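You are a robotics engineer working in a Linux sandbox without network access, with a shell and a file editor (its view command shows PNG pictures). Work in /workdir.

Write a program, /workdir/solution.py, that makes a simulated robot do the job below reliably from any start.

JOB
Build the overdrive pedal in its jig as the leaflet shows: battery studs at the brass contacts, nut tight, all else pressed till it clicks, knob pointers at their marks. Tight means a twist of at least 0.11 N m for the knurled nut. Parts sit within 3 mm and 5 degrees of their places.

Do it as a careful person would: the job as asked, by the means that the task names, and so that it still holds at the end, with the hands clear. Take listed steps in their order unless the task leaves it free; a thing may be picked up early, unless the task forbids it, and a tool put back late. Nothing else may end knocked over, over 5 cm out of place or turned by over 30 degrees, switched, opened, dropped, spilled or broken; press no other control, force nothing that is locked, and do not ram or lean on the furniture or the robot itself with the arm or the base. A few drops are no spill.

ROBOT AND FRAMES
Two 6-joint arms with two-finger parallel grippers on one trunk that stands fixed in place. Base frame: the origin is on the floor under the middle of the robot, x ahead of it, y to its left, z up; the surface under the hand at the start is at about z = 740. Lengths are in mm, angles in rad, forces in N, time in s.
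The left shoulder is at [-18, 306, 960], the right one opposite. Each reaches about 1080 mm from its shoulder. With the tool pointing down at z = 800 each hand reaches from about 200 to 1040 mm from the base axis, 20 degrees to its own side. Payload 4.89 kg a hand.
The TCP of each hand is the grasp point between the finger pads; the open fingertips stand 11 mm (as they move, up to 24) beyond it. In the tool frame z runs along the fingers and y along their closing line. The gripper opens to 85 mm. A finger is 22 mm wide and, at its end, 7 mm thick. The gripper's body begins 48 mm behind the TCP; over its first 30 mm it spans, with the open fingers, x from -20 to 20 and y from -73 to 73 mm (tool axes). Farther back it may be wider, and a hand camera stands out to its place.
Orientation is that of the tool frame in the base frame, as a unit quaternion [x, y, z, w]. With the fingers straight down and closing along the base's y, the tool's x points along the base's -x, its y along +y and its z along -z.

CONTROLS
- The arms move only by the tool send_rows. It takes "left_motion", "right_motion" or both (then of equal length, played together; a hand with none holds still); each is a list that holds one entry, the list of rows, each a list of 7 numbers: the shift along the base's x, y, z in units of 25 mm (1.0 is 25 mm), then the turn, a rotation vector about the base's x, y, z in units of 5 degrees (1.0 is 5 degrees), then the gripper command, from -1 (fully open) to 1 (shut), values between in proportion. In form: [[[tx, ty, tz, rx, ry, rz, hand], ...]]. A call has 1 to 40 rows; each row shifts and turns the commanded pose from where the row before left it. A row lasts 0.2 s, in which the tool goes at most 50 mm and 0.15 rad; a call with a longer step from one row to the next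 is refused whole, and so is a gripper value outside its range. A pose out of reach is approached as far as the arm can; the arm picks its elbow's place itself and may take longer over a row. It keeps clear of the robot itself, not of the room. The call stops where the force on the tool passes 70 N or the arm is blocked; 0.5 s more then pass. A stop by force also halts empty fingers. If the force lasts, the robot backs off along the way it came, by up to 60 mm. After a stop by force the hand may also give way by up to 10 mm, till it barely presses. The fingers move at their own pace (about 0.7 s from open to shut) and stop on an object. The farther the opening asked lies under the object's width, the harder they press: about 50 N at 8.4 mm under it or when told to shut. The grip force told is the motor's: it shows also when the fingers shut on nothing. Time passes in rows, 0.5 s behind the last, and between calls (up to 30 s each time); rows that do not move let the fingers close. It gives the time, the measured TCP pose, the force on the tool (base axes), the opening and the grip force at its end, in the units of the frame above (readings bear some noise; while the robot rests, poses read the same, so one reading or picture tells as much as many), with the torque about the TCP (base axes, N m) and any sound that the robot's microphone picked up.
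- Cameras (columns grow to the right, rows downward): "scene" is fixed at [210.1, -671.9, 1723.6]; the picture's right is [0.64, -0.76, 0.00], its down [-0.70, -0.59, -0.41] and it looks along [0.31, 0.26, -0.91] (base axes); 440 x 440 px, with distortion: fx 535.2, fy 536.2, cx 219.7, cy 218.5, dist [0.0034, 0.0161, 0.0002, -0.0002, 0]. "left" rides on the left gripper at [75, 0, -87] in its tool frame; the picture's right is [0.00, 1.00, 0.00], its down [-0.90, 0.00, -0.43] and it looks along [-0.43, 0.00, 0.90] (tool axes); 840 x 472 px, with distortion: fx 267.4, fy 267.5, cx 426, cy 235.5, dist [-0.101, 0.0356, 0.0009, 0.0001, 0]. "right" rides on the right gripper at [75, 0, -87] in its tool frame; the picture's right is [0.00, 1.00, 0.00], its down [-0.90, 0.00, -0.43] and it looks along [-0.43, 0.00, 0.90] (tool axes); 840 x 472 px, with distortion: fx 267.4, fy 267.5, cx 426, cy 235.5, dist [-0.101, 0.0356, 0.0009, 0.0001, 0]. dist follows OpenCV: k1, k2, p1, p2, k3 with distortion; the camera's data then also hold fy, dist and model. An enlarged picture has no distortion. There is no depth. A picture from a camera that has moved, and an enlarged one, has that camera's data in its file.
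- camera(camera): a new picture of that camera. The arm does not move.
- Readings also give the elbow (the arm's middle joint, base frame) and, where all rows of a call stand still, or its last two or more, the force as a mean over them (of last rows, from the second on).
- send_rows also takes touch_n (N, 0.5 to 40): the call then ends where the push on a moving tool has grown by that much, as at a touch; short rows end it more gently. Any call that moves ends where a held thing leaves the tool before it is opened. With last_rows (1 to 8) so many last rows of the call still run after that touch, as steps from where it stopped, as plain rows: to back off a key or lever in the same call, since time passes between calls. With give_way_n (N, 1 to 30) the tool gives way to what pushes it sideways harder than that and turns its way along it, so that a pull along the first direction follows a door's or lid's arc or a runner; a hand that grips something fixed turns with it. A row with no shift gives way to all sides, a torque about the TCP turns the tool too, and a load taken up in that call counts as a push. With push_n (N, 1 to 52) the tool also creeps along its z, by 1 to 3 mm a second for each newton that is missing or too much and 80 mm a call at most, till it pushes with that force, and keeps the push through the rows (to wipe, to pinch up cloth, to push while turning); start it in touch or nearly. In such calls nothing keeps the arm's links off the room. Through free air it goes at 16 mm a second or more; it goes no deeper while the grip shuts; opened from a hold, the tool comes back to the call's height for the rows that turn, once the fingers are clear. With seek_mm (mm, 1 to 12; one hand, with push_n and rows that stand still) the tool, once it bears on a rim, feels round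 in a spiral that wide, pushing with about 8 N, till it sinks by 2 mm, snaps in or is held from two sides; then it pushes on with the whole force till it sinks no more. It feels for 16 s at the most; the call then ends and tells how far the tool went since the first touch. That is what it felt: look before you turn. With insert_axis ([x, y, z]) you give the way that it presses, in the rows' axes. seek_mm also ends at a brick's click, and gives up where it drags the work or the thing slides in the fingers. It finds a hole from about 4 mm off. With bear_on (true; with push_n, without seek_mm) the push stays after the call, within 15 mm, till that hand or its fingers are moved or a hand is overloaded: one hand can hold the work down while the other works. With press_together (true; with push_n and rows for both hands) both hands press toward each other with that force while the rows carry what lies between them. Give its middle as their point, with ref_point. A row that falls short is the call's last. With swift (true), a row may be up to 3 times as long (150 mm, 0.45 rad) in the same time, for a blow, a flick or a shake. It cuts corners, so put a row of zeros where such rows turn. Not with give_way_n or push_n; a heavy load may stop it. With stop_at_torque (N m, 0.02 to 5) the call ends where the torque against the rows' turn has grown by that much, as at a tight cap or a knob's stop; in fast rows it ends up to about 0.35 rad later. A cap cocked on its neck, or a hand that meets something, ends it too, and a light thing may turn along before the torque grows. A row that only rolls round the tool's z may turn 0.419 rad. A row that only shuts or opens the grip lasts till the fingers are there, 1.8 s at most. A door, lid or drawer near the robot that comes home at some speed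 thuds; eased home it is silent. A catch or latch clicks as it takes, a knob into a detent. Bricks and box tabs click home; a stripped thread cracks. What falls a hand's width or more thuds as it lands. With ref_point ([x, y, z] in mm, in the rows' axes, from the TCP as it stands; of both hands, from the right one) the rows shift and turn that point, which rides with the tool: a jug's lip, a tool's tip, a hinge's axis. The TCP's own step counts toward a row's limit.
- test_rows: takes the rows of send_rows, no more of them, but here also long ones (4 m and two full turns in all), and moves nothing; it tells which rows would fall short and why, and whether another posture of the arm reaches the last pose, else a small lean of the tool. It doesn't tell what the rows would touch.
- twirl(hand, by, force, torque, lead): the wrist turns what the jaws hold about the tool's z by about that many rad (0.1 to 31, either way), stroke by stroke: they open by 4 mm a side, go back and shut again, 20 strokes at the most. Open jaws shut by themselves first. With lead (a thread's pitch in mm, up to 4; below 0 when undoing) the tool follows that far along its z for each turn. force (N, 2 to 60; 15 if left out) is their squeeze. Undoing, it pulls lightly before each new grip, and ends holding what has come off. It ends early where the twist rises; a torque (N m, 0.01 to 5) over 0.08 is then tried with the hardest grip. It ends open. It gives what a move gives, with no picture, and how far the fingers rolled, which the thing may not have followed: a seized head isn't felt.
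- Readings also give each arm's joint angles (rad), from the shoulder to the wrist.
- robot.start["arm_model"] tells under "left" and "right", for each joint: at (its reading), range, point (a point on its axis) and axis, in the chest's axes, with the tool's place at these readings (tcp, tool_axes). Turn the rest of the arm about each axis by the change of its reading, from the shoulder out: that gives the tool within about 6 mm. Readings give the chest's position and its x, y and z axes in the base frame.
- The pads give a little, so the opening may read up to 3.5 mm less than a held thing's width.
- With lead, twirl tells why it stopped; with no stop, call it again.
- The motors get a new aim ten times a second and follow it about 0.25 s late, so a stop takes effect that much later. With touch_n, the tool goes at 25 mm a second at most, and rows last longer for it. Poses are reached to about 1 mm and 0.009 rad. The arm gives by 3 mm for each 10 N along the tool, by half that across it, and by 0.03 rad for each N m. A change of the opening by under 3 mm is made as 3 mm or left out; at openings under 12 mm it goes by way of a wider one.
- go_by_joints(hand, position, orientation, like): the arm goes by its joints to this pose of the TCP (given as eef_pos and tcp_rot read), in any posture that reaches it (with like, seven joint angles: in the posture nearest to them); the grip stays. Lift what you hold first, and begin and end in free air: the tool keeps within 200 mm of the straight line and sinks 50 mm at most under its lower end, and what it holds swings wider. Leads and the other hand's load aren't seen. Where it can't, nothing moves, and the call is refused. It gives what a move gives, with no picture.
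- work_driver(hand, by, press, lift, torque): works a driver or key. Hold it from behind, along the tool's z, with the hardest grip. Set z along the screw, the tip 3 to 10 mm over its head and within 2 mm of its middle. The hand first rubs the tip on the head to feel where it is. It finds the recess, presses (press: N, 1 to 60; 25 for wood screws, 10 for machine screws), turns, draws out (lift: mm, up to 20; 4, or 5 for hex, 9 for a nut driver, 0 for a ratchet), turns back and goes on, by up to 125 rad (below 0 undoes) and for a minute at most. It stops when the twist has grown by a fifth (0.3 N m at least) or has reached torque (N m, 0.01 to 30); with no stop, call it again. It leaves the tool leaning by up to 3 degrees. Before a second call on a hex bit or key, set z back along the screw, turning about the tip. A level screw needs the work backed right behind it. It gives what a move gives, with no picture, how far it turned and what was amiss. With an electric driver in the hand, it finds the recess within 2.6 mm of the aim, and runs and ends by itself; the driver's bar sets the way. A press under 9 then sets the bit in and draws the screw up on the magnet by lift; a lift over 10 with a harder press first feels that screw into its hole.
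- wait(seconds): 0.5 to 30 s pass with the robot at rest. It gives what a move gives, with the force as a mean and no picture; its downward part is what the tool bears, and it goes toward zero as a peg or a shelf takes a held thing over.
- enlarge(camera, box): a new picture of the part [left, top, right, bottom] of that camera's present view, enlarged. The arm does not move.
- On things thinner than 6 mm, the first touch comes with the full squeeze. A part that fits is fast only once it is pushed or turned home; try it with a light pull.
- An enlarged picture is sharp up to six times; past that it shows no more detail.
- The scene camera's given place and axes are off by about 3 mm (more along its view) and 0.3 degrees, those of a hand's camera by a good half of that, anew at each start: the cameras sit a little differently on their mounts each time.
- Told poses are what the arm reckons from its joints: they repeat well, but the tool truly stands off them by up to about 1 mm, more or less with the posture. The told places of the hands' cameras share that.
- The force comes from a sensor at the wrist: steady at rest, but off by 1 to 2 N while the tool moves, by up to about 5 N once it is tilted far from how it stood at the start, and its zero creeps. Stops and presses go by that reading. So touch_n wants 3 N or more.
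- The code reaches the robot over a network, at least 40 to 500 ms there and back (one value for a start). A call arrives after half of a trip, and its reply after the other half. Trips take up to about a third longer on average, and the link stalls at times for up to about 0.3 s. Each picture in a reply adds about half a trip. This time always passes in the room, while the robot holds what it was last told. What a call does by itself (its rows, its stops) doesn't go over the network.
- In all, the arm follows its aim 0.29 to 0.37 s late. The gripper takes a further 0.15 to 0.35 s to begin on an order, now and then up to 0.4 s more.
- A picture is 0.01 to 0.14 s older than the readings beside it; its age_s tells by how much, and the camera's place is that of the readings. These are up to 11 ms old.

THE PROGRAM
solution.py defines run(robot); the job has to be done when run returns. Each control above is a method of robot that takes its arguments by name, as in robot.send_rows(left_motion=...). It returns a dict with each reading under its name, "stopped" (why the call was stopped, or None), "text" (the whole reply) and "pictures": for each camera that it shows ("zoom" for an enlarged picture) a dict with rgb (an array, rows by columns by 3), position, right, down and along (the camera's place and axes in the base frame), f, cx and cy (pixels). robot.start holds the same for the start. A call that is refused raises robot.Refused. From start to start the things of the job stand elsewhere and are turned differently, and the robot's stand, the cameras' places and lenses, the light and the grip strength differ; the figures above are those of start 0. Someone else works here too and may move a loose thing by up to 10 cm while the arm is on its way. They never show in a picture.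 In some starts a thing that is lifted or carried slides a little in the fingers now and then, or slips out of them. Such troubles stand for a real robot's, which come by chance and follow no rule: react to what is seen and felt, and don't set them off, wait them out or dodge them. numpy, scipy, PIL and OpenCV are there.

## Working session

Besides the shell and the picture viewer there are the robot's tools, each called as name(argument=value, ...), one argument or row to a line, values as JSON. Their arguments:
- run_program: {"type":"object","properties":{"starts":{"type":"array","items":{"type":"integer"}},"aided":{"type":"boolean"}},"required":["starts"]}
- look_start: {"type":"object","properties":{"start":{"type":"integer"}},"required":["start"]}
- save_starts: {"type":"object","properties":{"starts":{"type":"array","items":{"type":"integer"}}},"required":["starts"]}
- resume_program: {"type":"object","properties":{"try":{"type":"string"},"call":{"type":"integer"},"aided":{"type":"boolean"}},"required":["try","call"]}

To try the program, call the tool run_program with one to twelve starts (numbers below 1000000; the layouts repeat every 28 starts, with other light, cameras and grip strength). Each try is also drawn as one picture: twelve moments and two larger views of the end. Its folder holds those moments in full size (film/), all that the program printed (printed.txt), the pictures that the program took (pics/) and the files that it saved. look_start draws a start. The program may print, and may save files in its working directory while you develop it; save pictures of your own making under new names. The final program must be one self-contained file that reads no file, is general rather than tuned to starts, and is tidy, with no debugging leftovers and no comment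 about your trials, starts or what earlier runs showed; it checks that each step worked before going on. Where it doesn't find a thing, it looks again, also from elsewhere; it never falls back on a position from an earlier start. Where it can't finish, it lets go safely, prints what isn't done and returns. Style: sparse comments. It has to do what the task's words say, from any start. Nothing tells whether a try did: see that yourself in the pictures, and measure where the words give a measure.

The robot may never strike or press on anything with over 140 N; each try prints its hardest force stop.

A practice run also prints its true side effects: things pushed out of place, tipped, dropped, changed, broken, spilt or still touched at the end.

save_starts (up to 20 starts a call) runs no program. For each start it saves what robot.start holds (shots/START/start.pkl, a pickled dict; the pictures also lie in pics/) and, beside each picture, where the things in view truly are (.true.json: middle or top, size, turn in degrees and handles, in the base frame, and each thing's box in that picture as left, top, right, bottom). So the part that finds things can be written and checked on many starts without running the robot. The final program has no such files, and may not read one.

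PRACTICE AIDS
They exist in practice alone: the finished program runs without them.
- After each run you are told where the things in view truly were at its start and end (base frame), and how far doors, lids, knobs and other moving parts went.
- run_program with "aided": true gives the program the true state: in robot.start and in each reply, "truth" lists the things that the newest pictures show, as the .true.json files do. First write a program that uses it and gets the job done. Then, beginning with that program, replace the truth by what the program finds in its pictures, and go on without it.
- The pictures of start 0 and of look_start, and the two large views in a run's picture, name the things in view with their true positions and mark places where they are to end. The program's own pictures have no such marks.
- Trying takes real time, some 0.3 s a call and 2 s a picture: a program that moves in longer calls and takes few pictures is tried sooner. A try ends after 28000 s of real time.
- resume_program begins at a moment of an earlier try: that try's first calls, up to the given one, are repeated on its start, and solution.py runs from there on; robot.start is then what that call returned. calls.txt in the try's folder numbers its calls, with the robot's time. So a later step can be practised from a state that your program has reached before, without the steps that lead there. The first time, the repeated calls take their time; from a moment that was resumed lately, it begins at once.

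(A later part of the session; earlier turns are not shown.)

```bash
cd /workdir && cat src/c_parts.py src/d_arm.py src/e_bench.py
```

```text
# ---------------------------------------------------------------- the loose parts

def tint(colour):
    return np.log(colour + 12.0) - np.log(colour + 12.0).mean()


class Part:
    """A loose part: its looks, how it is handled, its seat on the plate, and where it is now.

    colour is its colour beside a mat of grey 70; ups are the directions of it that may point up; twins are turns
    that leave it looking nearly the same. A pinch is (closing line, width, middle, half sides) of two opposite
    faces; a round part's may have any heading. tip is the fingertips' height on it. Above its seat it may meet a rim
    at lead_in, and should go freely down to catch. shove is the hardest push while it is held. A part that clicks
    has press: a point to press on, with the opening for that.
    """

    def __init__(self, name, shape, seat, colour, ups, twins, pinches, tip, lead_in, catch, shove, press=None, body=None):
        self.name, self.shape, self.seat, self.colour = name, shape, pose(seat), np.array(colour, float)
        self.pinches, self.tip, self.lead_in, self.catch = pinches, tip, lead_in, catch
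        self.shove, self.press, self.body = shove, press, body or shape
        self.round, self.dark, self.knob = not len(shape.boxes), max(colour) < 60, name.endswith('knob')
        self.radius = np.linalg.norm(shape.points - shape.centre, axis=1).max()
        self.cell = float(np.clip(self.radius / 13, 1, 3))
        self.ups, self.yaw_step = ups, min(15 * DEG, 3 * self.cell / self.radius)
        self.twins = [np.eye(4)] + [turn(v * DEG, self.body.centre) for v in twins]
        self.pose, self.doubt, self.guesses, self.misses = None, 0.0, [], []
        self.fast, self.fitted, self.tries = False, False, 0

    @property
    def centre(self):
        return apply(self.pose, self.shape.centre)

    def rest(self, T):
        """Which of its directions points up once it lies flat, from a pose near that."""
        up = T[2, :3]
        rests = [Z, -Z] + ([unit(up * (1, 1, 0))] if self.round else [X, -X, Y, -Y])
        return max(rests, key=lambda rest: rest @ up)

    def seats(self, grasp):
        """Its poses on the plate that all count as seated."""
        if self.name in ('nut', 'cap'):
            return [self.seat @ turn(Z * (a - heading(grasp.tool[:3, 1]))) for a in np.arange(4) * np.pi / 2]
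        return [self.seat @ turn(Z * a) for a in ((0, np.pi) if self.name == 'chip' else (0,))]

    def likeness(self, colours):
        """From 0 to 1: how like its own the given logarithmic colours are."""
        apart = colours - np.log((self.colour + 12) / 82)
        brighter = apart.mean(-1, keepdims=True)
        spread = 0.25 * np.linalg.norm(tint(self.colour)) + 0.16
        return np.exp(-0.5 * (((apart - brighter) ** 2).sum(-1) / spread ** 2 + (brighter[..., 0] / 0.45) ** 2))


def kit():
    """The parts in the order of the leaflet."""
    meridian = [rot(X * a * DEG) @ Z for a in range(0, 181, 15)]
    rolls = [Z * a for a in range(15, 360, 15)]
    on_edge = [unit((side * 0.89, 0.13, -0.44)) for side in (-1, 1)]
    flips = [level(a * DEG) * 180 for a in np.arange(0, 180, 7.5)]
    return [
        Part('board', board_shape(), (0, 0, 12), (25, 75, 40), around(Z, 12) + on_edge, [Z * 180],
             [(X, 18, (*SWITCH, 10), (0, 9, 8)), (Y, 18, (*SWITCH, 10), (9, 0, 8))],
             tip=9, lead_in=6.5, catch=1, shove=10, press=((0, -1, 2.1), 27)),
        Part('chip', chip_shape(), (0, 1.3, 16.5), (42, 39, 37), around(Z, 18, 36) + [X],
             [X * 90, X * 180, X * 270],
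             [(X, 20, Z * 4.5, (0, 4.4, 4.5)), (Y, 9, Z * 4.5, (10, 0, 4.5)), (Z, 9, Z * 4.5, (10, 4.4, 0))],
             tip=3.5, lead_in=12, catch=2.6, shove=42, press=((0, 0.5, 9), 0), body=chip_body()),
        Part('battery', battery_shape(), (-1, -43.8, 5.1), (100, 45, 145), around(Z, 17) + [Y, -Y],
             [Z * 180, Y * 180, X * 180],
             [(X, 46, (1, 0, 8.2), (0, 12, 8.2)), (Y, 25.7, Z * 8.2, (21, 0, 8.2)), (Z, 16.4, Z * 8.2, (21, 12, 0))],
             tip=11.5, lead_in=11, catch=0.6, shove=10),
        Part('cover', cover_shape(), (0, 0, 4.5), (25, 110, 110), around(Z, 13), [Z * 180, Y * 180, X * 180],
             [(X, 56, Z * 14, (0, 45, 14))], tip=15, lead_in=51, catch=2.2, shove=42, press=((0, 2.6, 28), 0)),
        Part('nut', nut_shape(), (*SWITCH, 33.4), (110, 75, 20), meridian[:7], [X * 180],
             [(X, 25, Z * 4.5, Z * 4.5)], tip=2.5, lead_in=22, catch=9, shove=0),
        Part('cap', cap_shape(), (*SWITCH, 46.5), (135, 135, 135), meridian, [X * 180],
             [(X, 21, Z * 5.5, Z * 5.5)], tip=2.5, lead_in=9, catch=2.7, shove=20, press=(Z * 12, 0)),
        *(Part(f'{name} knob', knob_shape(), (*SHAFTS[name], 34), colour, meridian, rolls + flips,
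               [(X, 16.3, Z * 7.5, Z * 7.5)], tip=5, lead_in=13, catch=2.7, shove=20, press=(Z * 16, 0),
               body=knob_body())
          for name, colour in (('red', (165, 25, 30)), ('blue', (35, 75, 155)), ('yellow', (195, 160, 25))))]


# ---------------------------------------------------------------- arms

GIVE = 0.15  # mm for each newton across the tool, twice that along it
FOLDED = 2.78  # the elbow angle at which the forearm meets the shoulder


class Kinematics:
    """Forward and inverse kinematics of one arm, in the posture family that it starts in."""

    def __init__(self, model, chest):
        real = [i for i, a in enumerate(model['axis']) if np.linalg.norm(a) > 0.5]
        self.points = apply(chest, np.array(model['point'])[real])
        self.axes = np.array([unit(chest[:3, :3] @ model['axis'][i]) for i in real])
        self.zero = np.array(model['at'])[real]
        self.limits = np.array(model['range'])[real]
        self.limits[2, 1] = min(self.limits[2, 1], FOLDED)
        self.tool = chest @ pose(model['tcp'], Rotation.from_matrix(np.transpose(model['tool_axes'])).as_matrix())
        p, a = self.points, self.axes
        self.base, self.handed = p[0], np.sign(a[5] @ self.tool[:3, 2])
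        self.wrist = p[5] + a[5] * ((p[4] - p[5]) @ a[5])
        self.offset = (self.wrist - p[0]) @ a[1]
        self.ahead = np.cross(a[1], Z) * np.sign(np.cross(a[1], Z) @ (self.wrist - p[0]))

    def balls(self, T):
        """Balls (x, y, z, radius) along the forearm and wrist."""
        p, n = self.points, self.axes[1]
        line = [p[2] + n * ((p[3] - p[2]) @ n), p[3], p[4], self.wrist, p[5]]
        moved = np.eye(4)
        for i, q in enumerate(self.inverse(T)[:5] - self.zero[:5]):
            moved = moved @ turn(self.axes[i] * q, p[i])
            for k in {2: (0, 1), 3: (2, 3), 4: (4,)}.get(i, ()):
                line[k] = apply(moved, line[k])
        along = [(a + (b - a) * s, 60) for a, b in zip(line[:3], line[1:4]) for s in (0.4, 0.7, 1)]
        return np.array([(*point, radius) for point, radius in along + [((line[3] + line[4]) / 2, 45)]])

    def inverse(self, T):
        p, a, n = self.points, self.axes, self.axes[1]
        G = T @ inv(self.tool)
        to_wrist = (apply(G, self.wrist) - p[0]) * (1, 1, 0)
        radial = to_wrist @ to_wrist - self.offset ** 2
        if radial < 100 ** 2:
            return None
        q = np.zeros(6)
        q[0] = angle_about(a[0], self.ahead * np.sqrt(radial) + n * self.offset, to_wrist)
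        G = turn(-a[0] * q[0], p[0]) @ G
        roll_axis = G[:3, :3] @ a[5]
        if abs(roll_axis @ n) > 0.95:
            return None
        pitch = angle_about(n, np.cross(n, a[5]), np.cross(n, roll_axis))
        rest = rot(-n * pitch) @ G[:3, :3]
        q[4] = angle_about(a[4], a[5], rest @ a[5])
        q[5] = angle_about(a[5], n, rot(-a[4] * q[4]) @ rest @ n)
        goal = apply(G, self.wrist) + rot(n * pitch) @ (p[3] - self.wrist) - p[1]
        upper, fore, goal = (v - n * (v @ n) for v in (p[2] - p[1], p[3] - p[2], goal))
        bend = (goal @ goal - upper @ upper - fore @ fore) / (2 * np.linalg.norm(upper) * np.linalg.norm(fore))
        if abs(bend) > 1:
            return None
        bent = angle_about(n, upper, fore)
        elbow = np.sign(bent) * np.arccos(bend) - bent
        shoulder = angle_about(n, upper + rot(n * elbow) @ fore, goal)
        q[1:4] = np.array([shoulder, elbow, pitch - shoulder - elbow]) * np.sign(a[1:4] @ n)
        middle = self.limits.mean(axis=1)
        return wrap(q + self.zero - middle) + middle

    def reaches(self, T, slack=1.0):
        q = self.inverse(T)
        margin = np.array([0.1, 0.1, 0.03, 0.1, 0.1, 0.06]) * slack
        return (q is not None and q[2] > 0.2 * slack + 0.1
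                and bool(np.all((q > self.limits[:, 0] + margin) & (q < self.limits[:, 1] - margin))))

    def path(self, start, goal, step):
        """Poses along a straight line; the roll goes the way round that the wrist allows."""
        q0, q1 = self.inverse(start), self.inverse(goal)
        lean = rotvec(swing(start[:3, 2], goal[:3, 2]))
        roll = angle_about(goal[:3, 2], rot(lean) @ start[:3, 0], goal[:3, 0])
        if q0 is not None and q1 is not None:
            wanted = (q1[5] - q0[5]) * self.handed
            roll = wanted + wrap(roll - wanted)
        shift = goal[:3, 3] - start[:3, 3]
        count = int(np.ceil(max(np.linalg.norm(shift) / step, np.hypot(np.linalg.norm(lean), roll) / 0.13, 1)))
        return [pose(start[:3, 3] + shift * s, rot(lean * s) @ start[:3, :3] @ rot(Z * roll * s))
                for s in np.arange(1, count + 1) / count]


class Arm:
    """One arm with its gripper and camera. aim is the commanded pose, tool the measured one."""

    def __init__(self, robot, side, readings, sounds):
        self.robot, self.side, self.readings, self.sounds = robot, side, readings, sounds
        start = robot.start
        chest = pose(start['chest position'], np.transpose(start['chest axes']))
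        self.kin = Kinematics(start['arm_model'][side], chest)
        self.aim = self.tool
        self.grip = -1.0
        self.lens = start['pictures'][side]
        self.told_mount = inv(self.kin.tool) @ camera_pose(self.lens)
        self.mount = self.told_mount
        self.calibrated = False

    @property
    def tool(self):
        R = Rotation.from_quat(self.readings[self.side + '_tcp_rot']).as_matrix()
        return pose(self.readings[self.side + '_eef_pos'], R)

    @property
    def width(self):
        return self.readings[self.side + '_grip_width']

    @property
    def force(self):
        return np.array(self.readings[self.side + '_wrist_force'])

    @property
    def twist(self):
        """The torque against a clockwise roll."""
        return -float(self.tool[:3, 2] @ self.readings[self.side + '_moment'])

    @property
    def wrist(self):
        """The last joint's angle, growing with a clockwise roll."""
        return self.readings[self.side + '_joint angles'][-1] * self.kin.handed

    def call(self, control, **arguments):
        try:
            reply = getattr(self.robot, control)(**arguments)
        except self.robot.Refused as refusal:
            raise Trouble(f'{control} was refused: {refusal}')
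        self.readings.update(reply)
        for line in reply['text'].splitlines():
            if line.startswith('heard'):
                self.sounds += re.findall('snap|click|pop', line)
        return reply

    def send(self, poses, **options):
        """Plays a list of poses, each a row; gives the reply of the last call."""
        for first in range(0, len(poses), 40):
            rows = []
            for T in poses[first:first + 40]:
                spin = rotvec(T[:3, :3] @ self.aim[:3, :3].T)
                rows.append([*map(float, (T - self.aim)[:3, 3] / 25), *map(float, spin / (5 * DEG)), self.grip])
                self.aim = T
            reply = self.call('send_rows', **{self.side + '_motion': [rows]}, **options)
            if not self.settle(reply['stopped'] or 'push_n' in options):
                break
        return reply

    def settle(self, afresh):
        """Draws the reckoned aim to what is measured, less the arm's give; tells whether the two agreed."""
        tool, force = self.tool, self.force
        if np.linalg.norm(force) > 3 and (afresh or np.linalg.norm(force) > 8):
            tool = shifted(tool, -GIVE * (force + tool[:3, 2] * (force @ tool[:3, 2])))
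        shift, spin = (tool - self.aim)[:3, 3], rotvec(tool @ inv(self.aim))
        agreed = not afresh and np.linalg.norm(shift) < 4 and np.linalg.norm(spin) < 0.05
        share = 0.6 if agreed else 1.0
        self.aim = pose(self.aim[:3, 3] + share * shift, rot(share * spin) @ self.aim[:3, :3])
        return agreed

    def route(self, goals, step):
        poses = []
        for goal in goals:
            poses += self.kin.path(poses[-1] if poses else self.aim, goal, step)
        return poses

    def move(self, *goals, step=40.0, **options):
        return self.send(self.route(goals, step), **options)

    def trim(self, goal, within=0.45):
        """Repeats a short move till the hand stands where it should."""
        for _ in range(3):
            if np.linalg.norm((self.tool - goal)[:3, 3]) > within:
                self.move(goal)

    def push(self, force, rows=4):
        """Pushes down. Bending under the load, the arm would drag its hand outward; that is made up for."""
        outward = unit((self.tool[:3, 3] - self.kin.base) * (1, 1, 0))
        sideways = self.force * (1, 1, 0) - 0.25 * outward * (force - self.force[2])
        return self.send([shifted(self.aim, GIVE * sideways * min(k / 2, 1)) for k in range(1, rows + 1)], push_n=force)

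    def roll(self, by, step=0.4, **options):
        count = int(np.ceil(abs(by) / step - 1e-6)) or 1
        return self.send([self.aim @ turn(Z * by * (i + 1) / count) for i in range(count)], **options)

    def set_width(self, width):
        self.grip = float(np.clip(1 - width / 42.5, -1, 1))
        return self.send([self.aim])

    def view(self, point, radius):
        """An enlarged picture of what lies within radius of a point."""
        x, y, depth = apply(inv(self.tool @ self.mount), point)
        lens = self.lens
        r2 = (x * x + y * y) / depth ** 2
        scale = lens['f'] * (1 + lens['dist'][0] * r2 + lens['dist'][1] * r2 * r2) / depth
        half = np.clip(radius * scale * np.sqrt(1 + r2), 36, 230)
        rows, columns = lens['rgb'].shape[:2]
        u = np.clip(lens['cx'] + x * scale, half, columns - half)
        v = np.clip(lens['cy'] + y * scale, half, rows - half)
        box = [int(u - half), int(v - half), int(u + half), int(v + half)]
        picture = self.call('enlarge', camera=self.side, box=box)['pictures']['zoom']
        tool = camera_pose(picture) @ inv(self.told_mount)
        return View(picture, tool @ self.mount, tool, self.width)

    def whole_view(self):
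        picture = self.call('camera', camera=self.side)['pictures'][self.side]
        return whole_view(picture, camera_pose(picture) @ inv(self.told_mount), self.width)

    def eye_at(self, eye, yaw, lean):
        """The tool pose that puts the camera at a point."""
        R = hand_axes(yaw, lean)
        return pose(eye - R @ self.mount[:3, 3], R)


# ---------------------------------------------------------------- the bench and moving over it

CROSSING = 70.0  # above the mat, clear of the finished pedal


class Bench:
    """What is known of the table and the things on it, and safe moves among them."""

    def __init__(self, robot):
        readings, self.sounds = dict(robot.start), []
        self.arms = [Arm(robot, side, readings, self.sounds) for side in ('right', 'left')]
        self.arm = None
        self.jig = self.plate = self.leaflet = None
        self.mat, self.built = mat_shape(), plate_shape()
        self.parts = kit()
        self.load = None
        self.random, self.setbacks = np.random.default_rng(0), 0

    def whim(self):
        """Noise for scores, so that a plan that failed is not bound to be chosen again."""
        return self.random.normal() * min(self.setbacks, 3) * 0.5

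    def mark(self, part, fitted):
        part.fitted, self.built = fitted, plate_shape()
        for other in self.parts:
            if other.fitted:
                self.built.include(other.shape, other.seat[:3, 3])

    def loose(self, without=None):
        return [part for part in self.parts if part is not without and part.pose is not None and not part.fitted]

    def heights(self, points):
        """How far each point is from the table, the mat and what has been built."""
        local = apply(inv(self.jig), points)
        return np.min([local[:, 2] + MAT_THICK, self.mat.distance(local),
                       self.built.distance(apply(inv(self.plate), points))], axis=0)

    def gaps(self, points, without=None):
        """How far each point is from everything on the table, one part left out."""
        if self.jig is None:
            return points[:, 2] - TABLE - LEAFLET[2]
        gaps = [self.heights(points)]
        if self.leaflet is None:
            beside, before, up = -1e3, MAT_Y[1] - apply(inv(self.jig), points)[:, 1], points[:, 2] - TABLE
        else:
            x, y, up = apply(inv(self.leaflet), points).T
            beside, before = np.abs(x) - LEAFLET[0], np.abs(y) - LEAFLET[1]
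        slope = unit((LEAFLET[2], LEAFLET[1]))
        gaps.append(np.maximum(np.maximum(beside, up - LEAFLET[2]), before * slope[0] + up * slope[1]) - 4)
        gaps += [part.shape.distance(apply(inv(part.pose), points)) - part.doubt for part in self.loose(without)]
        return np.min(gaps, axis=0)

    def clearance(self, arm, T, width):
        """The least gap around the arm, its hand and what it carries."""
        if not arm.kin.reaches(T, 0.5):
            return -np.inf
        hand, links = hand_balls(width), arm.kin.balls(T)
        points = np.vstack([hand[:, :3], finger_points(width)[::3]] + ([] if self.load is None else [self.load]))
        gaps = self.gaps(np.vstack([links[:, :3], apply(T, points)]))
        gaps[:len(links) + len(hand)] -= np.r_[links[:, 3], hand[:, 3]]
        return gaps.min()

    def lowest(self, T, width):
        return apply(T, finger_points(width) if self.load is None else self.load)[:, 2].min()

    def way(self, goal, width):
        """The first clear way to a pose, as its corners: up, across (perhaps by the mat's front) and down."""
        arm = self.arm
        start, floor = arm.aim, TABLE + MAT_THICK + CROSSING
        for more, detour in itertools.product((0, 40, 100, 200, 300), ([], [start, goal], [goal])):
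            ends = [shifted(T, Z * (more + max(floor - self.lowest(T, width), 0))) for T in (start, goal)]
            if detour and self.jig is not None:
                front = (*apply(self.jig, (0, MAT_Y[0], 0))[:2], max(T[2, 3] for T in ends))
                ends[1:1] = [pose(front, T[:3, :3]) for T in detour]
            corners = [start, *ends, goal]
            needs = [min(10, self.clearance(arm, T, width) - 1) for T in (start, goal)]
            needs[1:1] = [10] * (len(ends) - 1)
            if all(self.clearance(arm, T, width) >= need
                   for a, b, need in zip(corners, corners[1:], needs) for T in arm.kin.path(a, b, 30.0)):
                return corners
        raise Trouble('no clear way was found')

    def travel(self, goal, width=None):
        """Goes to a pose, halting at each corner of the way and feeling its way where there is little room."""
        arm = self.arm
        pinch, corners = arm.width, self.way(goal, max(arm.width, width or 0))
        for before, T in zip(corners, corners[1:]):
            if before is corners[1] and width is not None:
                arm.grip = float(np.clip(1 - width / 42.5, -1, 1))
            if before is corners[1] or np.abs(T - before).max() > 1e-3:
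                tight = min(self.clearance(arm, U, arm.width) for U in (before, T)) < 10
                reply = arm.move(T, step=5, touch_n=10) if tight else arm.send(arm.route([T], 45) + [T])
                if reply['stopped'] or np.linalg.norm((arm.tool - T)[:3, 3]) > 6:
                    raise Trouble(f'a move ended early: {reply["stopped"] or "out of reach"}')
                if self.load is not None and abs(arm.width - pinch) > 1.5:
                    raise Trouble('it has slipped in the fingers')

    def use(self, arm):
        """Makes one arm the working one, with the other folded out of its way."""
        if arm is self.arm:
            return
        self.arm = next(a for a in self.arms if a is not arm)
        outward = np.sign(self.arm.kin.base[1]) * 50 * DEG
        self.travel(pose(self.arm.kin.base + 420 * level(outward) + Z * 190, hand_axes(outward / 2)))
        self.arm = arm

    def stand(self, arm, eyes, yaws, leans):
        """The first pose that is within reach and clear, with the camera at one of the given points."""
        for lean, eye, yaw in itertools.product(leans, eyes, yaws):
            T = arm.eye_at(eye, yaw, lean * DEG)
            if arm.kin.reaches(T) and self.clearance(arm, T, 85) > 15:
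                return T
        return None
```

```bash
cd /workdir && cat src/f_find.py src/g_grasp.py; cat dev/e6.py
```

```text
# ---------------------------------------------------------------- finding things

FALL = 20.0  # how far from where it was let go a part is first looked for


class Scout(Bench):
    """Finds the jig, the leaflet and the loose parts."""

    def sweep(self, x, y=-180):
        """Pictures of the whole mat from high above a point of it."""
        arm, far = self.arm, heading(self.jig[:3, 1])
        eyes = [apply(self.jig, (x * share, y - back, 400)) for share in (1, 0.6, 0.2) for back in (0, 50, 100)]
        T = self.stand(arm, eyes, [far], (10, 20, 30))
        if T is None:
            raise Trouble('the mat is out of reach')
        self.travel(T, 85)
        return [arm.view(apply(self.jig, (*p, 0)), 135) for p in itertools.product((-300, 0, 300), (-105, 115))]

    def find_jig(self, start):
        """Finds the mat in the first pictures, or in new ones, and fits the jig on it; gives the pictures used."""
        wide = [whole_view(start['pictures'][arm.side], arm.tool, arm.width) for arm in self.arms]
        wide.append(whole_view(start['pictures']['scene'], pose(Z * 9000), 0))
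        shape = mat_shape().include(self.built, (0, 0, 0))
        for bearing in (0, -35, 35, -70, None):
            self.jig = self.plate = T = find_mat(wide)
            try:
                self.use(min(self.arms, key=lambda arm: np.linalg.norm(arm.kin.base - T[:3, 3])))
                views = self.sweep(-160)
                wide.append(self.arm.whole_view())
                for seen, reaches in ((wide[-1:], (30, 20, 12, 8)), (views, (6, 4, 2.5, 1.5))):
                    T = fit(shape, T, seen, reaches, prior=(T, (30, 30, 1, 0.002, 0.002, 0.2), np.eye(3)))
                if support(self.built, T, views, within=1.0) > 0.25:
                    self.jig = self.plate = T
                    return views, wide[-1]
            except Trouble as trouble:
                print(f'looking for the jig: {trouble}')
            if bearing is not None:
                self.jig = None
                self.use(self.arms[bearing > 0])
                self.travel(pose(450 * level(bearing * DEG) + Z * 1120, hand_axes(bearing * DEG, 10 * DEG)))
                wide.append(self.arm.whole_view())
        raise Trouble('the jig was not found')

    def calibrate(self):
        """Finds how the working arm's camera really sits, from three sides of the jig."""
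        arm, far, views = self.arm, heading(self.jig[:3, 1]), []
        for yaw, eye in ((60, (110, -65, 180)), (0, (0, -30, 220)), (-60, (-110, -65, 180))):
            eyes = [apply(self.jig, eye) - back * level(far) for back in (0, 40, 80, 120)]
            T = self.stand(arm, eyes, [far + yaw * DEG, far + yaw * DEG / 2], (0, 10, 20, 30))
            if T is not None:
                self.travel(T, 85)
                views.append(arm.view(self.plate[:3, 3] + Z * self.built.centre[2], 90))
        if len(views) > 1:
            shape = jig_shape().include(self.built, (0, 0, 0))
            self.plate, arm.mount = adjust_mount(shape, best_shift(shape, self.plate, views, 10, 2.5), views, arm.told_mount)
        arm.calibrated = True
        return views

    def refit_jig(self):
        """Takes the poses of mat and plate anew, in case they have been pushed; what lies there goes along."""
        shape, views = mat_shape().include(self.built, (0, 0, 0)), self.sweep(0)
        prior = self.jig, (30, 30, 0.5, 0.002, 0.002, 0.1), np.eye(3)
        moved = fit(shape, self.jig, views, (20, 12, 8, 5, 3, 1.5), prior=prior) @ inv(self.jig)
        if np.linalg.norm(apply(moved, self.jig[:3, 3]) - self.jig[:3, 3]) + 300 * np.linalg.norm(rotvec(moved)) > 3:
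            self.jig, self.plate = moved @ self.jig, moved @ self.plate
            for part in self.loose():
                part.pose, part.doubt = moved @ part.pose, max(part.doubt, 4.0)
        self.calibrate()

    def overlook(self):
        """Brings the camera over the plate."""
        far = heading(self.jig[:3, 1])
        eyes = [apply(self.plate, (0, y, 200)) for y in (30, 0, -40, -80)]
        T = self.stand(self.arm, eyes, [far], (0, 10, 20, 30))
        if T is not None and np.linalg.norm((T - self.arm.aim)[:3, 3]) > 5:
            self.travel(T, 85)

    def take_up(self, arm):
        self.use(arm)
        if not arm.calibrated:
            self.calibrate()

    def look_round(self, start):
        views, first = self.find_jig(start)
        views += self.sweep(160)
        wide = [first, self.arm.whole_view()]
        self.leaflet = find_leaflet(wide, self.jig)
        close = self.calibrate()
        for view in views + wide:
            view.camera = view.tool @ self.arm.mount
        prior = self.plate, (1, 1, 0.1, 0.001, 0.001, 0.02), np.eye(3)
        self.jig = fit(self.mat, self.plate, views + close, (4, 2.5, 1.5), prior=prior)
        self.leaflet = find_leaflet(wide, self.jig)
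        self.locate(views)

    def survey(self, again=0):
        """Looks for all the loose parts anew, each time from other places."""
        places = [(-160, -180), (160, -180), (-230, -40), (230, -40), (-60, -60), (60, -260)]
        self.locate([view for k in (0, 1) for view in self.sweep(*places[(2 * again + k) % len(places)])])

    def locate(self, views):
        """Gives each loose part its likeliest pose in a set of pictures, the plainest parts first."""
        overview = Overview(views, self.jig)
        overview.blank(apply(self.jig, np.vstack([jig_shape().points, self.built.points])))
        overview.blank(apply(self.leaflet, leaflet_shape().points))
        for bar in BARS:
            overview.blank(apply(self.jig, list(itertools.product(*bar))))
        wanted = [part for part in self.parts if not part.fitted]
        for part in wanted:
            part.pose = None
        for part in sorted(wanted, key=lambda p: (-(p.radius // 20), -p.colour.std(), -p.colour.mean())):
            spots = [(score, spot) for score, spot in overview.spots(part, 6) if score > 0.015 and best_views(views, spot)
                     and sum(np.linalg.norm((spot - miss)[:2]) < 12 for miss in part.misses) < 2]
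            guesses = []
            for score, spot in spots[:4]:
                if score > 0.4 * spots[0][0]:
                    seen = [view.dimmed() if part.dark else view for view in best_views(views, spot)]
                    T = self.match(part, seen, spot, 6 + 0.35 * part.radius, part.ups)
                    guesses.append((score * certainty(part.body, T, seen, self.surroundings(part)) ** 2, T))
            part.guesses = [T for _, T in sorted(guesses, key=lambda guess: -guess[0])]
            if part.guesses:
                part.pose, part.doubt = part.guesses.pop(0), 2.0
                overview.blank(apply(part.pose, part.shape.points))

    def lookouts(self, arm, part):
        """Two poses that show a part from close by on either side."""
        centre, R, far = part.centre, part.pose[:3, :3], heading(self.jig[:3, 1])
        telling = R[:, 2] if abs(R[2, 2]) < 0.5 else R[:, 1] * (part.name == 'chip')
        yaws = far + np.array([0, 30, -30, 60, -60, 90, -90]) * DEG
        yaws = sorted(yaws, key=lambda yaw: 3 * (abs(level(yaw) @ telling) > 0.55) + abs(yaw - far) + self.whim())
        height = 160 + part.radius
        for lean, yaw in itertools.product((0, 12, 24, 36), yaws):
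            eyes = [centre + rot(Z * yaw) @ (-50 - 2.5 * lean, side * 100, height) for side in (1, -1)]
            poses = [self.stand(arm, [eye], [yaw], [lean]) for eye in eyes]
            if all(T is not None for T in poses):
                return sorted(poses, key=lambda T: np.linalg.norm((T - arm.aim)[:3, 3]))
        return None

    def close_look(self, part, thorough):
        """Takes a part's pose from close by; tells whether it was there. If thorough, it may lie any way up."""
        for arm in sorted(self.arms, key=lambda arm: arm is not self.arm):
            if self.lookouts(arm, part):
                self.take_up(arm)
                break
        else:
            return False
        views, reach = [], 5 + part.cell + part.doubt + 0.35 * part.radius * thorough
        for T in self.lookouts(arm, part) or ():
            self.travel(T, 85)
            views.append(arm.view(part.centre, part.radius + reach + 2))
        seen = [view.dimmed() if part.dark else view for view in views]
        T = self.match(part, seen, part.centre, reach, part.ups)
        if thorough and not part.round and not self.plausible(part, T, views):
            T = self.match(part, seen, part.centre, reach, all_round(120))
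        if not self.plausible(part, T, views):
            return False
        part.pose, part.doubt, part.guesses, part.misses = T, 0.0, [], []
        return True

    def plausible(self, part, T, views):
        """Tells whether the pictures bear a pose out, it is clear of other things, and a knob has its colour."""
        points = apply(T, part.shape.points)
        if part.knob:
            colour = np.median(sample(views[0].rgb, views[0].project(points)[0]), axis=0)
            if max((p for p in self.parts if p.knob), key=lambda p: unit(tint(p.colour)) @ tint(colour)) is not part:
                return False
        return (certainty(part.shape, T, views, self.surroundings(part)) > (0.37 if part.round else 0.3)
                and self.gaps(points, part).min() > -6)

    def inspect(self, part):
        """Makes sure of a part's pose, searching for it if it is not where it was."""
        dropped = [(part.pose, part.doubt)] if part.doubt >= FALL else []
        for again in range(len(dropped), 5):  # what falls may push other parts aside
            if again:
                self.survey(again - 1)
            places = [] if part.pose is None else [(part.pose, part.doubt)]
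            places += dropped * (again == 1) + [(T, 5.0) for T in part.guesses]
            if again % 2:  # the survey leaves out the pedal itself
                places += [(self.fallen(part, self.plate @ pose((0, y, 120))), FALL) for y in (0, 45, -45)]
            for part.pose, part.doubt in places:
                if self.close_look(part, again > 0):
                    return
                part.misses.append(part.centre)
            part.pose, part.doubt, part.guesses = None, 0.0, []
        raise Lost(part.name)

    def fallen(self, part, T):
        """Where a part would first touch if it fell straight down."""
        while (gap := self.heights(apply(T, part.shape.points)).min()) > 2:
            T = shifted(T, -Z * gap)
        return T

    def surroundings(self, without=None):
        return [(self.mat, self.jig), (self.built, self.plate)] + [(p.shape, p.pose) for p in self.loose(without)]

    def alight(self, part, T, views, others, reaches):
        """Fits a part, which lies flat unless there is something for it to lean on or it is clearly seen to lean."""
        T = fit(part.shape, T, views, reaches, others)
        tilt = rotvec(swing(T[:3, :3] @ part.rest(T), Z))
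        lying = turn(tilt, apply(T, part.shape.centre)) @ T
        points = apply(lying, part.shape.points)
        x, y, _ = apply(inv(self.jig), points).T
        outside = np.maximum(np.abs(x) - MAT_X[1], np.abs(y - np.mean(MAT_Y)) - np.ptp(MAT_Y) / 2)
        floor = self.jig[2, 3] - MAT_THICK * (outside.mean() > 0)
        landed = shifted(lying, Z * (floor - points[:, 2].min()))
        raised = apply(landed, part.shape.points) * (1, 1, 0) + Z * (floor + 4)
        free = all(shape.distance(apply(inv(U), raised)).min() > 2.5 for shape, U in others)
        if free and (outside.min() > 2 or outside.max() < -2):
            lying, play = landed, 0.3
        elif np.linalg.norm(tilt) * part.radius < 2.2:
            play = 2
        else:
            return T
        lying = fit(part.shape, lying, views, reaches, others, (lying, (9, 9, play, 0.002, 0.002, 0.4), np.eye(3)))
        supports = [support(part.shape, U, views, others) for U in (T, lying)]
        return T if supports[0] > max(1.6 * supports[1], 0.35) else lying

    def match(self, part, views, spot, reach, ups):
        """The best pose of a part near a spot."""
        others = [(shape, T) for shape, T in self.surroundings(part)
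                  if shape.distance(apply(inv(T), [spot]))[0] < part.radius + reach + 50]
        found = scan(part.body, attitudes(ups, part.yaw_step), views, spot, reach, part.cell, self.heights)
        poses = []
        for _, T in sorted(found, key=lambda f: -f[0]):
            cosines = [(T * U)[:3, :3].sum(0) for U in poses]
            if len(poses) < 4 and all((c[2] if part.round else np.abs(c).min()) < 0.93 for c in cosines):
                poses.append(T)
        poses += [] if part.pose is None else [part.pose]
        poses = [fit(part.body, T, views, (2 * part.cell, 1.4 * part.cell, 1.2), others) for T in poses]
        poses.sort(key=lambda T: -evidence(part.body, T, views, 0.5, others))
        twins = [sorted(T @ part.twins, key=lambda U: -evidence(part.shape, U, views, 0.7, others)) for T in poses[:3]]
        poses = [self.alight(part, T, views, others, (2.2, 1.4, 0.9)) for T in twins[0][:4] + twins[1][:2] + twins[2][:2]]
        scores = [eased_evidence(part.shape, T, views, others) for T in poses]
        scores = [s * (1 if abs(self.gaps(apply(T, part.shape.points), part).min()) < 5 else 0.3) for s, T in zip(scores, poses)]
        return poses[np.argmax(scores)]


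# ---------------------------------------------------------------- choosing grasps

class Grasp:
    """A way to hold a part. tool is the tool's pose in the part's frame, pick its pose on the bench."""

    def __init__(self, arm, closing, approach, tip, width, where):
        axes = np.column_stack([np.cross(closing, approach), closing, approach])
        self.arm, self.width = arm, width
        self.tool = pose(tip - approach * fingertip(width), axes)
        self.pick = where @ self.tool
        self.opening, self.release = None, width + 8


def closings(part):
    """Each closing line of a part, both ways round, with the width, the middle and points of its faces."""
    for line, width, middle, halves in part.pinches:
        face = np.array(list(itertools.product(*(np.linspace(-h, h, 2 * int(min(h, 7)) + 1) for h in halves))))
        headings = heading(part.pose[2]) + np.arange(90, 450, 15) * DEG
        for closing in map(level, headings) if part.round else (line, -line):
            yield closing, width, np.array(middle, float), face


def upward(T):
    """The steepest way up that slides between the pads."""
    return unit(Z - T[:3, 1] * T[2, 1])


class Planner(Scout):
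    """Chooses how to take a part: straight to its seat, or first to a better place and attitude."""

    def room(self, arm, T, width, lift=50, slack=0.0):
        """The most room that the fingers can have on both sides at a pose, and the opening for it (None: no room)."""
        best = 0.0, None
        if arm.kin.reaches(T) and arm.kin.reaches(shifted(T, upward(T) * lift)):
            hand = hand_balls(width)
            balls = np.vstack([np.column_stack([apply(T, hand[:, :3]), hand[:, 3]]), arm.kin.balls(T)])
            for spare in (4.5, 6.5, 8.5, 10.5) if (self.gaps(balls[:, :3]) - balls[:, 3]).min() > 7 else ():
                opening = width + spare + slack
                points = apply(T, finger_points(opening) + Z * (fingertip(width) - fingertip(opening)))
                gap, beside = self.gaps(np.vstack([points, points + Z * 2.5])).reshape(2, -1).min(1)
                if gap > 0.5 and min(spare / 2, beside) > max(best[0], 1.2):
                    best = min(spare / 2, beside), opening
        return best

    def to_seat(self, part, arm, only=None):
        """The best grasp from above that also has room at the seat (or only at a given pose on the plate), with that seat."""
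        best, heights = (-np.inf, None), (0, 1.5) if only is None or not part.knob else (2, 5)
        for closing, width, middle, face in closings(part):
            if closing[2] or abs(part.pose[2, :3] @ closing) > 0.3 or part.pose[2, 2] < 0.7:
                continue
            if part.name == 'board' and closing[1]:  # a finger could catch a shaft as it opens
                continue
            side = np.cross(Z, closing)
            half = (face @ side).max()
            offsets = np.linspace(-1, 1, 7) * max(0.6 * half, 11 - half) if half else [0]
            for along, higher in itertools.product(offsets, heights):
                grasp = Grasp(arm, closing, -Z, middle * (1, 1, 0) + side * along + Z * (part.tip + higher), width, part.pose)
                picking, grasp.opening = self.room(arm, grasp.pick, width)
                seats = part.seats(grasp) if only is None else [only]
                for seat in seats if picking else ():
                    place = self.plate @ seat @ grasp.tool
                    placing, release = self.room(arm, place, width, part.lead_in + 30)
                    if placing:
                        rolls = np.diff([arm.kin.inverse(T)[5] for T in (arm.aim, grasp.pick, place)])
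                        score = min(picking, 4) + min(placing, 4) + self.whim()
                        score -= 0.1 * abs(along) + 0.6 * higher + 0.15 * np.abs(rolls).sum()
                        if score > best[0]:
                            best, grasp.release = (score, (grasp, seat)), max(release - 2, width + 4.5)
        return best[1]

    def turnings(self, part):
        """Grasps from any side: the worth of each place for the fingertips, and what is to point up when let go."""
        points, up, small = part.shape.points, part.pose[2, :3], part.radius < 30
        across, deep = (g.reshape(-1, 1) for g in np.meshgrid(np.arange(-15, 15.1, 1.25), np.arange(-4, 12.1, 0.8)))
        for closing, width, middle, face in closings(part):
            normal = X if closing[2] else Z
            side = np.cross(normal, closing)
            goals = [goal for goal in (normal, -normal, side, -side) if goal[2] > 0.5 or (goal[2] == 0 and up[2] < 0.5)]
            for a in np.arange(0, 360, 6) * DEG if abs(closing @ up) < (0.5 if small else 0.75) else ():
                approach = rot(closing * a) @ normal
                if approach @ up > -0.3 or (part.name == 'board' and approach[2] > -0.75):
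                    continue
                wide = np.cross(closing, approach)
                tips = middle + across * wide + deep * approach
                held = (np.abs(face @ wide - across) < 10.2) & (face @ approach < deep - 0.7)
                count = held.sum(1, keepdims=True) + 1e-9
                hold = np.sqrt(12 * np.maximum(held @ face ** 2 / count - (held @ face / count) ** 2, 0).sum(1))
                firm = np.minimum(hold, 9) + 0.5 * np.log(count[:, 0] / count.max()) - 0.03 * np.abs(across[:, 0])
                for goal in goals:
                    steady = 0.55 * np.arctan2(np.ptp(points @ np.cross(closing, goal)), np.ptp(points @ goal))
                    for share in np.linspace(-1, 1, 7) if small else [0]:
                        then = rot(closing * share * steady) @ goal
                        above = np.min([tips @ v - 11 * abs(wide @ v) - (points @ v).min() for v in (up, then)], axis=0)
                        usable = (above > 0.9) & (hold > 3.5)
                        if usable.any() and approach @ then < -0.3:
                            cost = 20 * (goal[2] == 0) + 2.5 * share ** 2 + self.whim()
                            cost += angle(approach, -up) ** 2 + angle(approach, -then) ** 2
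                            worths = firm + 0.6 * np.minimum(above, 4) - cost
                            yield worths[usable], tips[usable], closing, approach, width, then

    def free_spots(self, part, arm):
        """Points of the mat within easy reach and with room around them for a part, those near the jig first."""
        ring = np.array([level(a * 30 * DEG) * r * (part.radius + 18) + Z * 6 for a in range(12) for r in (0.3, 0.65, 1)])
        spots = [(x, y, 0) for x, y in itertools.product(range(-270, 271, 30), range(-110, 71, 30))
                 if abs(x) < MAT_X[1] - part.radius and abs(y + 20) < 130 - part.radius]
        spots.sort(key=lambda spot: np.hypot(spot[0], spot[1] + 80) + 30 * self.whim())
        return [spot for spot in apply(self.jig, spots)
                if np.linalg.norm((spot - arm.kin.base)[:2]) < 880 and self.gaps(spot + ring, part).min() > 5][:8]

    def landing(self, part, grasp, then, spots):
        """A pose on the mat, with the given direction up, in which the hand has room to leave the part."""
        R = swing(then, Z)
        first = heading(grasp.pick[:3, 1]) - heading(R @ grasp.tool[:3, 1])
        for spot, step in itertools.product(spots, sorted(range(-5, 7), key=abs)):
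            P = pose(spot, rot(Z * (first + step * 30 * DEG)) @ R)
            P = shifted(P, -(P[:3, :3] @ part.shape.centre) * (1, 1, 0) - Z * (part.shape.points @ then).min())
            if self.room(grasp.arm, P @ grasp.tool, grasp.width, slack=2)[0] > 2:
                return P
        return None

    def takings(self, part, arm, worths, tips, closing, approach, width):
        """For one direction of the hand, the grasps with the most room: as the part lies, or levelling it."""
        sides = np.outer((-1, 1), width / 2 + np.array([-5, 3, 11])).ravel()
        corners = np.array(list(itertools.product((-11.5, 0, 11.5), sides, (0, -8))))
        points = tips[:, None] + corners @ (np.cross(closing, approach), closing, approach)
        own = part.shape.distance(points[:, np.abs(corners[:, 1]) > width / 2].reshape(-1, 3)).reshape(len(tips), -1).min(1)
        line = part.pose[:3, :3] @ closing
        levelled = turn(rotvec(swing(line, line * (1, 1, 0))), part.centre) @ part.pose
        for where, slack in [(part.pose, 0)] + [(levelled, abs(line[2]) * 30)] * bool(0.08 < abs(line[2]) < 0.4):
            if arm.kin.reaches(Grasp(arm, closing, approach, tips[0], width, where).pick, 0):
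                gaps = np.minimum(self.gaps(apply(where, points.reshape(-1, 3)), part).reshape(len(tips), -1).min(1), own)
                scores = np.where(gaps > 0.6, worths - 0.7 * np.maximum(2.5 - gaps, 0) - 0.4 * slack, -np.inf)
                grasp = Grasp(arm, closing, approach, tips[scores.argmax()], width, where)
                yield scores.max(), grasp, slack

    def to_mat(self, part, arm):
        """The best way to set a part down in the open and nearer to upright: its worth, the grasp and the new pose."""
        spots, hopeless, best = self.free_spots(part, arm), set(), (-np.inf, None, None)
        for worths, tips, closing, approach, width, then in sorted(self.turnings(part), key=lambda t: -t[0].max()):
            better = worths > best[0] + 0.3
            lean = round(angle_about(closing, -then, approach) / (3 * DEG))
            if lean in hopeless or not better.any():
                continue
            for score, grasp, slack in self.takings(part, arm, worths[better], tips[better], closing, approach, width):
                grasp.opening = self.room(arm, grasp.pick, width, slack=slack)[1] if score > best[0] else None
                if grasp.opening:
                    P = self.landing(part, grasp, then, spots)
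                    if P is None:
                        hopeless.add(lean)
                    else:
                        best = score, grasp, P
        return best



MAXT,MAXS=12,1000
def _run(robot):
    B=restore(robot); board,cover=B.parts[0],B.parts[3]; board.doubt=FALL
    B.install(board); B.mend()
    B.inspect(cover); arm=B.arm
    if not B.relocate(cover): log('no relocation')
    B.inspect(cover)
    for s,c in itertools.product((1,-1),(X,-X)):
        g=Grasp(arm,c,unit((0,-s,-1)),np.array([0,0,12.]),56,cover.pose); g.opening=B.room(arm,g.pick,56)[1]
        P=g.opening and B.landing(cover,g,s*Y,B.free_spots(cover,arm))
        if P is not None and g.opening: break
    B.pick(cover,g); B.put_down(P); B.inspect(cover)
    cover.pose=cover.pose@turn(Y*np.pi,cover.shape.centre); B.relocate(cover)
    cover.doubt=FALL; log('** now upside down')
    B.install(cover); B.withdraw()
```

```bash
cd /workdir && cat tmp/ed.py && cat dev/_res.py dev/_st.py | cut -c1-200 | head -60 && cat dev/log.py
```

```text
def sub(f,a,b,n=1):
    f='/workdir/src/'+f if '/' not in f else f
    s=open(f).read(); assert s.count(a)>=1,(f,a); open(f,'w').write(s.replace(a,b) if n==0 else s.replace(a,b,n))
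RES={'arm_model': {'left': {'at': [0.64001, 0.32673, 0.0, 1.52629, 1.85145, 1.57097, 0.64141], 'range': [[-2.96706, 2.96706], [-1.65806, 1.95477], [0.0, 0.0], [0.03491, 2.86234], [-1.15192, 4.76475], 
def patch(robot):
    print('start keys',[k for k in robot.start])
    for k,v in RES.items():
        if k=='pictures' or k not in robot.start: robot.start[k]=v
    for c in ('left','right'): robot.start['pictures'][c]['rgb']=np.zeros((472,840,3),np.uint8)

def extra(r):
    return ' | '.join(l for l in r['text'].split('\n') if not l.startswith(('left','right_','chest','t:','right joints')))+f" [t {r['t']} F {r['right_wrist_force']} M {r['right_moment']} w {r['right_g
ST={'jig': [[0.0014369738626784409, 0.9999957775912112, 0.0025258475537375752, 515.5542942802128], [-0.9999978451247369, 0.0014407521081963126, -0.0014946502086052528, -420.13950809393407], [-0.001498
def restore(robot):
    patch(robot); B=Builder(robot); A=lambda v:None if v is None else np.array(v)
    B.jig,B.plate,B.leaflet=A(ST['jig']),A(ST['plate']),A(ST['leaflet'])
    B.arm=arm=next(a for a in B.arms if a.side==ST['side']); arm.mount,arm.told_mount,arm.calibrated=A(ST['mount']),A(ST['told']),True
    arm.grip=float(np.clip(1-arm.width/42.5,-1,1))
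    for p,(T,d,f) in zip(B.parts,ST['parts']):
        p.pose,p.doubt=A(T),d
        if f: p.fast=True; B.mark(p,True)
    return B


# ---- development logging
import time as _time, builtins as _b, pickle as _pk
_LOG=open('log.txt','w',buffering=1)
_RD=[{}]; _N=[0]; _PIC=[0]; _TRUTH={}
_LONG=dict(zip(['board','chip','battery','cover','nut','cap','red knob','blue knob','yellow knob'],['circuit board','amplifier chip','block battery','pedal cover','knurled nut','foot switch cap','red knob','blue knob','yellow knob']))
def log(*a): _b.print(*a,file=_LOG)
MAXT,MAXS,_T=9,1400,[0]
class _Stop(BaseException): pass
def print(*a):
    log('!!',*a); _b.print(round(_RD[0].get('t',0)),*[str(x)[:70] for x in a]); _T[0]+=1
    if _T[0]>=MAXT or _RD[0].get('t',0)>MAXS: raise _Stop
_run=run
def run(robot):
    try: _run(robot)
    except _Stop: robot.camera(camera='right')
    finally: _pk.dump(_STATES,open('states.pkl','wb'))
def show(T): return 'None' if T is None else f'{np.round(T[:3,3],2).tolist()} yaw {np.degrees(heading(T[:3,0])):.1f} tilt {np.degrees(angle(T[:3,2],Z)):.1f}'
def _tr(p):
    t=_TRUTH.get(_LONG[p.name]); return '' if t is None else f" TRUE {t['centre']} yaw {t['yaw']} tilt {t['tilt']}"
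_STATES={}; _B=[None]
_init=Bench.__init__
def _binit(self,robot): _init(self,robot); _B[0]=self
Bench.__init__=_binit
_call=Arm.call
def _logged(self,control,**k):
    r=_call(self,control,**k); _N[0]+=1; _RD[0]=self.readings
    for t in r.get('truth',[]): _TRUTH[t['name']]=t
    if r.get('pictures'):
        B=_B[0]; _STATES[_N[0]]=dict(jig=B.jig,plate=B.plate,leaflet=B.leaflet,side=self.side,mount=self.mount,told=self.told_mount,width=self.width,held=B.held,parts=[(p.pose,p.doubt,p.fitted) for p in B.parts])
    rows=k.get(self.side+'_motion',[[]])[0]
    more=' | '.join(l.replace('the force on the tool changed by as much as was asked','TOUCH').split('; the commanded')[0][:140] for l in r['text'].split('\n') if l and not l.startswith(('left','right','chest','t:','truth','zoom')))
    T=self.tool
    if self.readings['t']>MAXS: print('out of time')
    log(f"   #{_N[0]} t{self.readings['t']:.1f} {self.side[0]} {control}", len(rows) or '', {a:b for a,b in k.items() if 'motion' not in a} or '',
        *([] if r.get('pictures') else [np.round(T[:3,3],1).tolist(), f'lean {np.degrees(angle(T[:3,2],-Z)):.0f} q6 {self.wrist:.2f} F', self.force.tolist(), f'M {self.twist:.2f} w {self.width}', more]))
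    return r
Arm.call=_logged
def _wrap(cls,name,after):
    f=getattr(cls,name)
    def g(self,*a,**k):
        t0=_time.process_time(); log('>',name,*[x.name for x in a if isinstance(x,Part)]); r=f(self,*a,**k); log('<',name,f'cpu {_time.process_time()-t0:.1f}',after(self,r,*a)); return r
    setattr(cls,name,g)
def _where(p): return 'None' if p.pose is None else f'{np.round(p.centre,1).tolist()}'+show(p.pose).split(']')[1]
def _g(g): return 'None' if g is None else f'{g.arm.side} w {g.width} open {g.opening:.1f} tool {show(g.tool)} pick lean {np.degrees(angle(g.pick[:3,2],-Z)):.0f}'
_wrap(Scout,'find_jig',lambda s,r,*a:show(s.jig))
_wrap(Scout,'calibrate',lambda s,r,*a:show(s.plate)+' mount '+str(np.round((s.arm.mount-s.arm.told_mount)[:3,3],2)))
_wrap(Scout,'refit_jig',lambda s,r,*a:show(s.jig))
_wrap(Scout,'locate',lambda s,r,*a:'leaflet '+show(s.leaflet)+''.join(f'\n      {p.name} {_where(p)}{_tr(p)}' for p in s.parts if not p.fitted))
_wrap(Scout,'close_look',lambda s,r,p,*a:f'{r} {_where(p)}{_tr(p)}')
_wrap(Planner,'to_seat',lambda s,r,*a:_g(r and r[0]))
_wrap(Planner,'to_mat',lambda s,r,*a:f'{r[0]:.1f} {_g(r[1])} -> {show(r[2])}')
_wrap(Handler,'grip',lambda s,r,*a:show(s.held))
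_wrap(Handler,'put_down',lambda s,r,*a:_where(s.part))
_wrap(Handler,'check_hold',lambda s,r:f'{r} {show(s.held)} centre {np.round(apply(s.arm.tool@s.held,s.part.shape.centre),1)}{_tr(s.part)}')
_wrap(Builder,'sight_plate',lambda s,r,*a:show(s.plate))
_wrap(Builder,'lower',lambda s,r,p,seat:show(inv(s.plate@seat)@s.arm.tool@s.held))
_wrap(Builder,'press',lambda s,r,p:p.fast)
_wrap(Builder,'screw',lambda s,r,*a:r)
_wrap(Builder,'point',lambda s,r,p:_where(p))
_wrap(Builder,'sits',lambda s,r,p,*a:f'{r} {_where(p)}{_tr(p)}')
_wrap(Handler,'topple',lambda s,r,p:_tr(p))
_wrap(Handler,'free_hand',lambda s,r:'')
def _spy(f):
    def g(shape,T,*a,**k):
        r=f(shape,T,*a,**k)
        import sys as _s
        who=_s._getframe(1).f_code.co_name
        if who in ('plausible','grip','sits','find_jig','check_hold','sight_plate'): log(f'      {f.__name__} in {who}: {r:.2f} at',show(T))
        return r
    return g
support,certainty=_spy(support),_spy(certainty)
```

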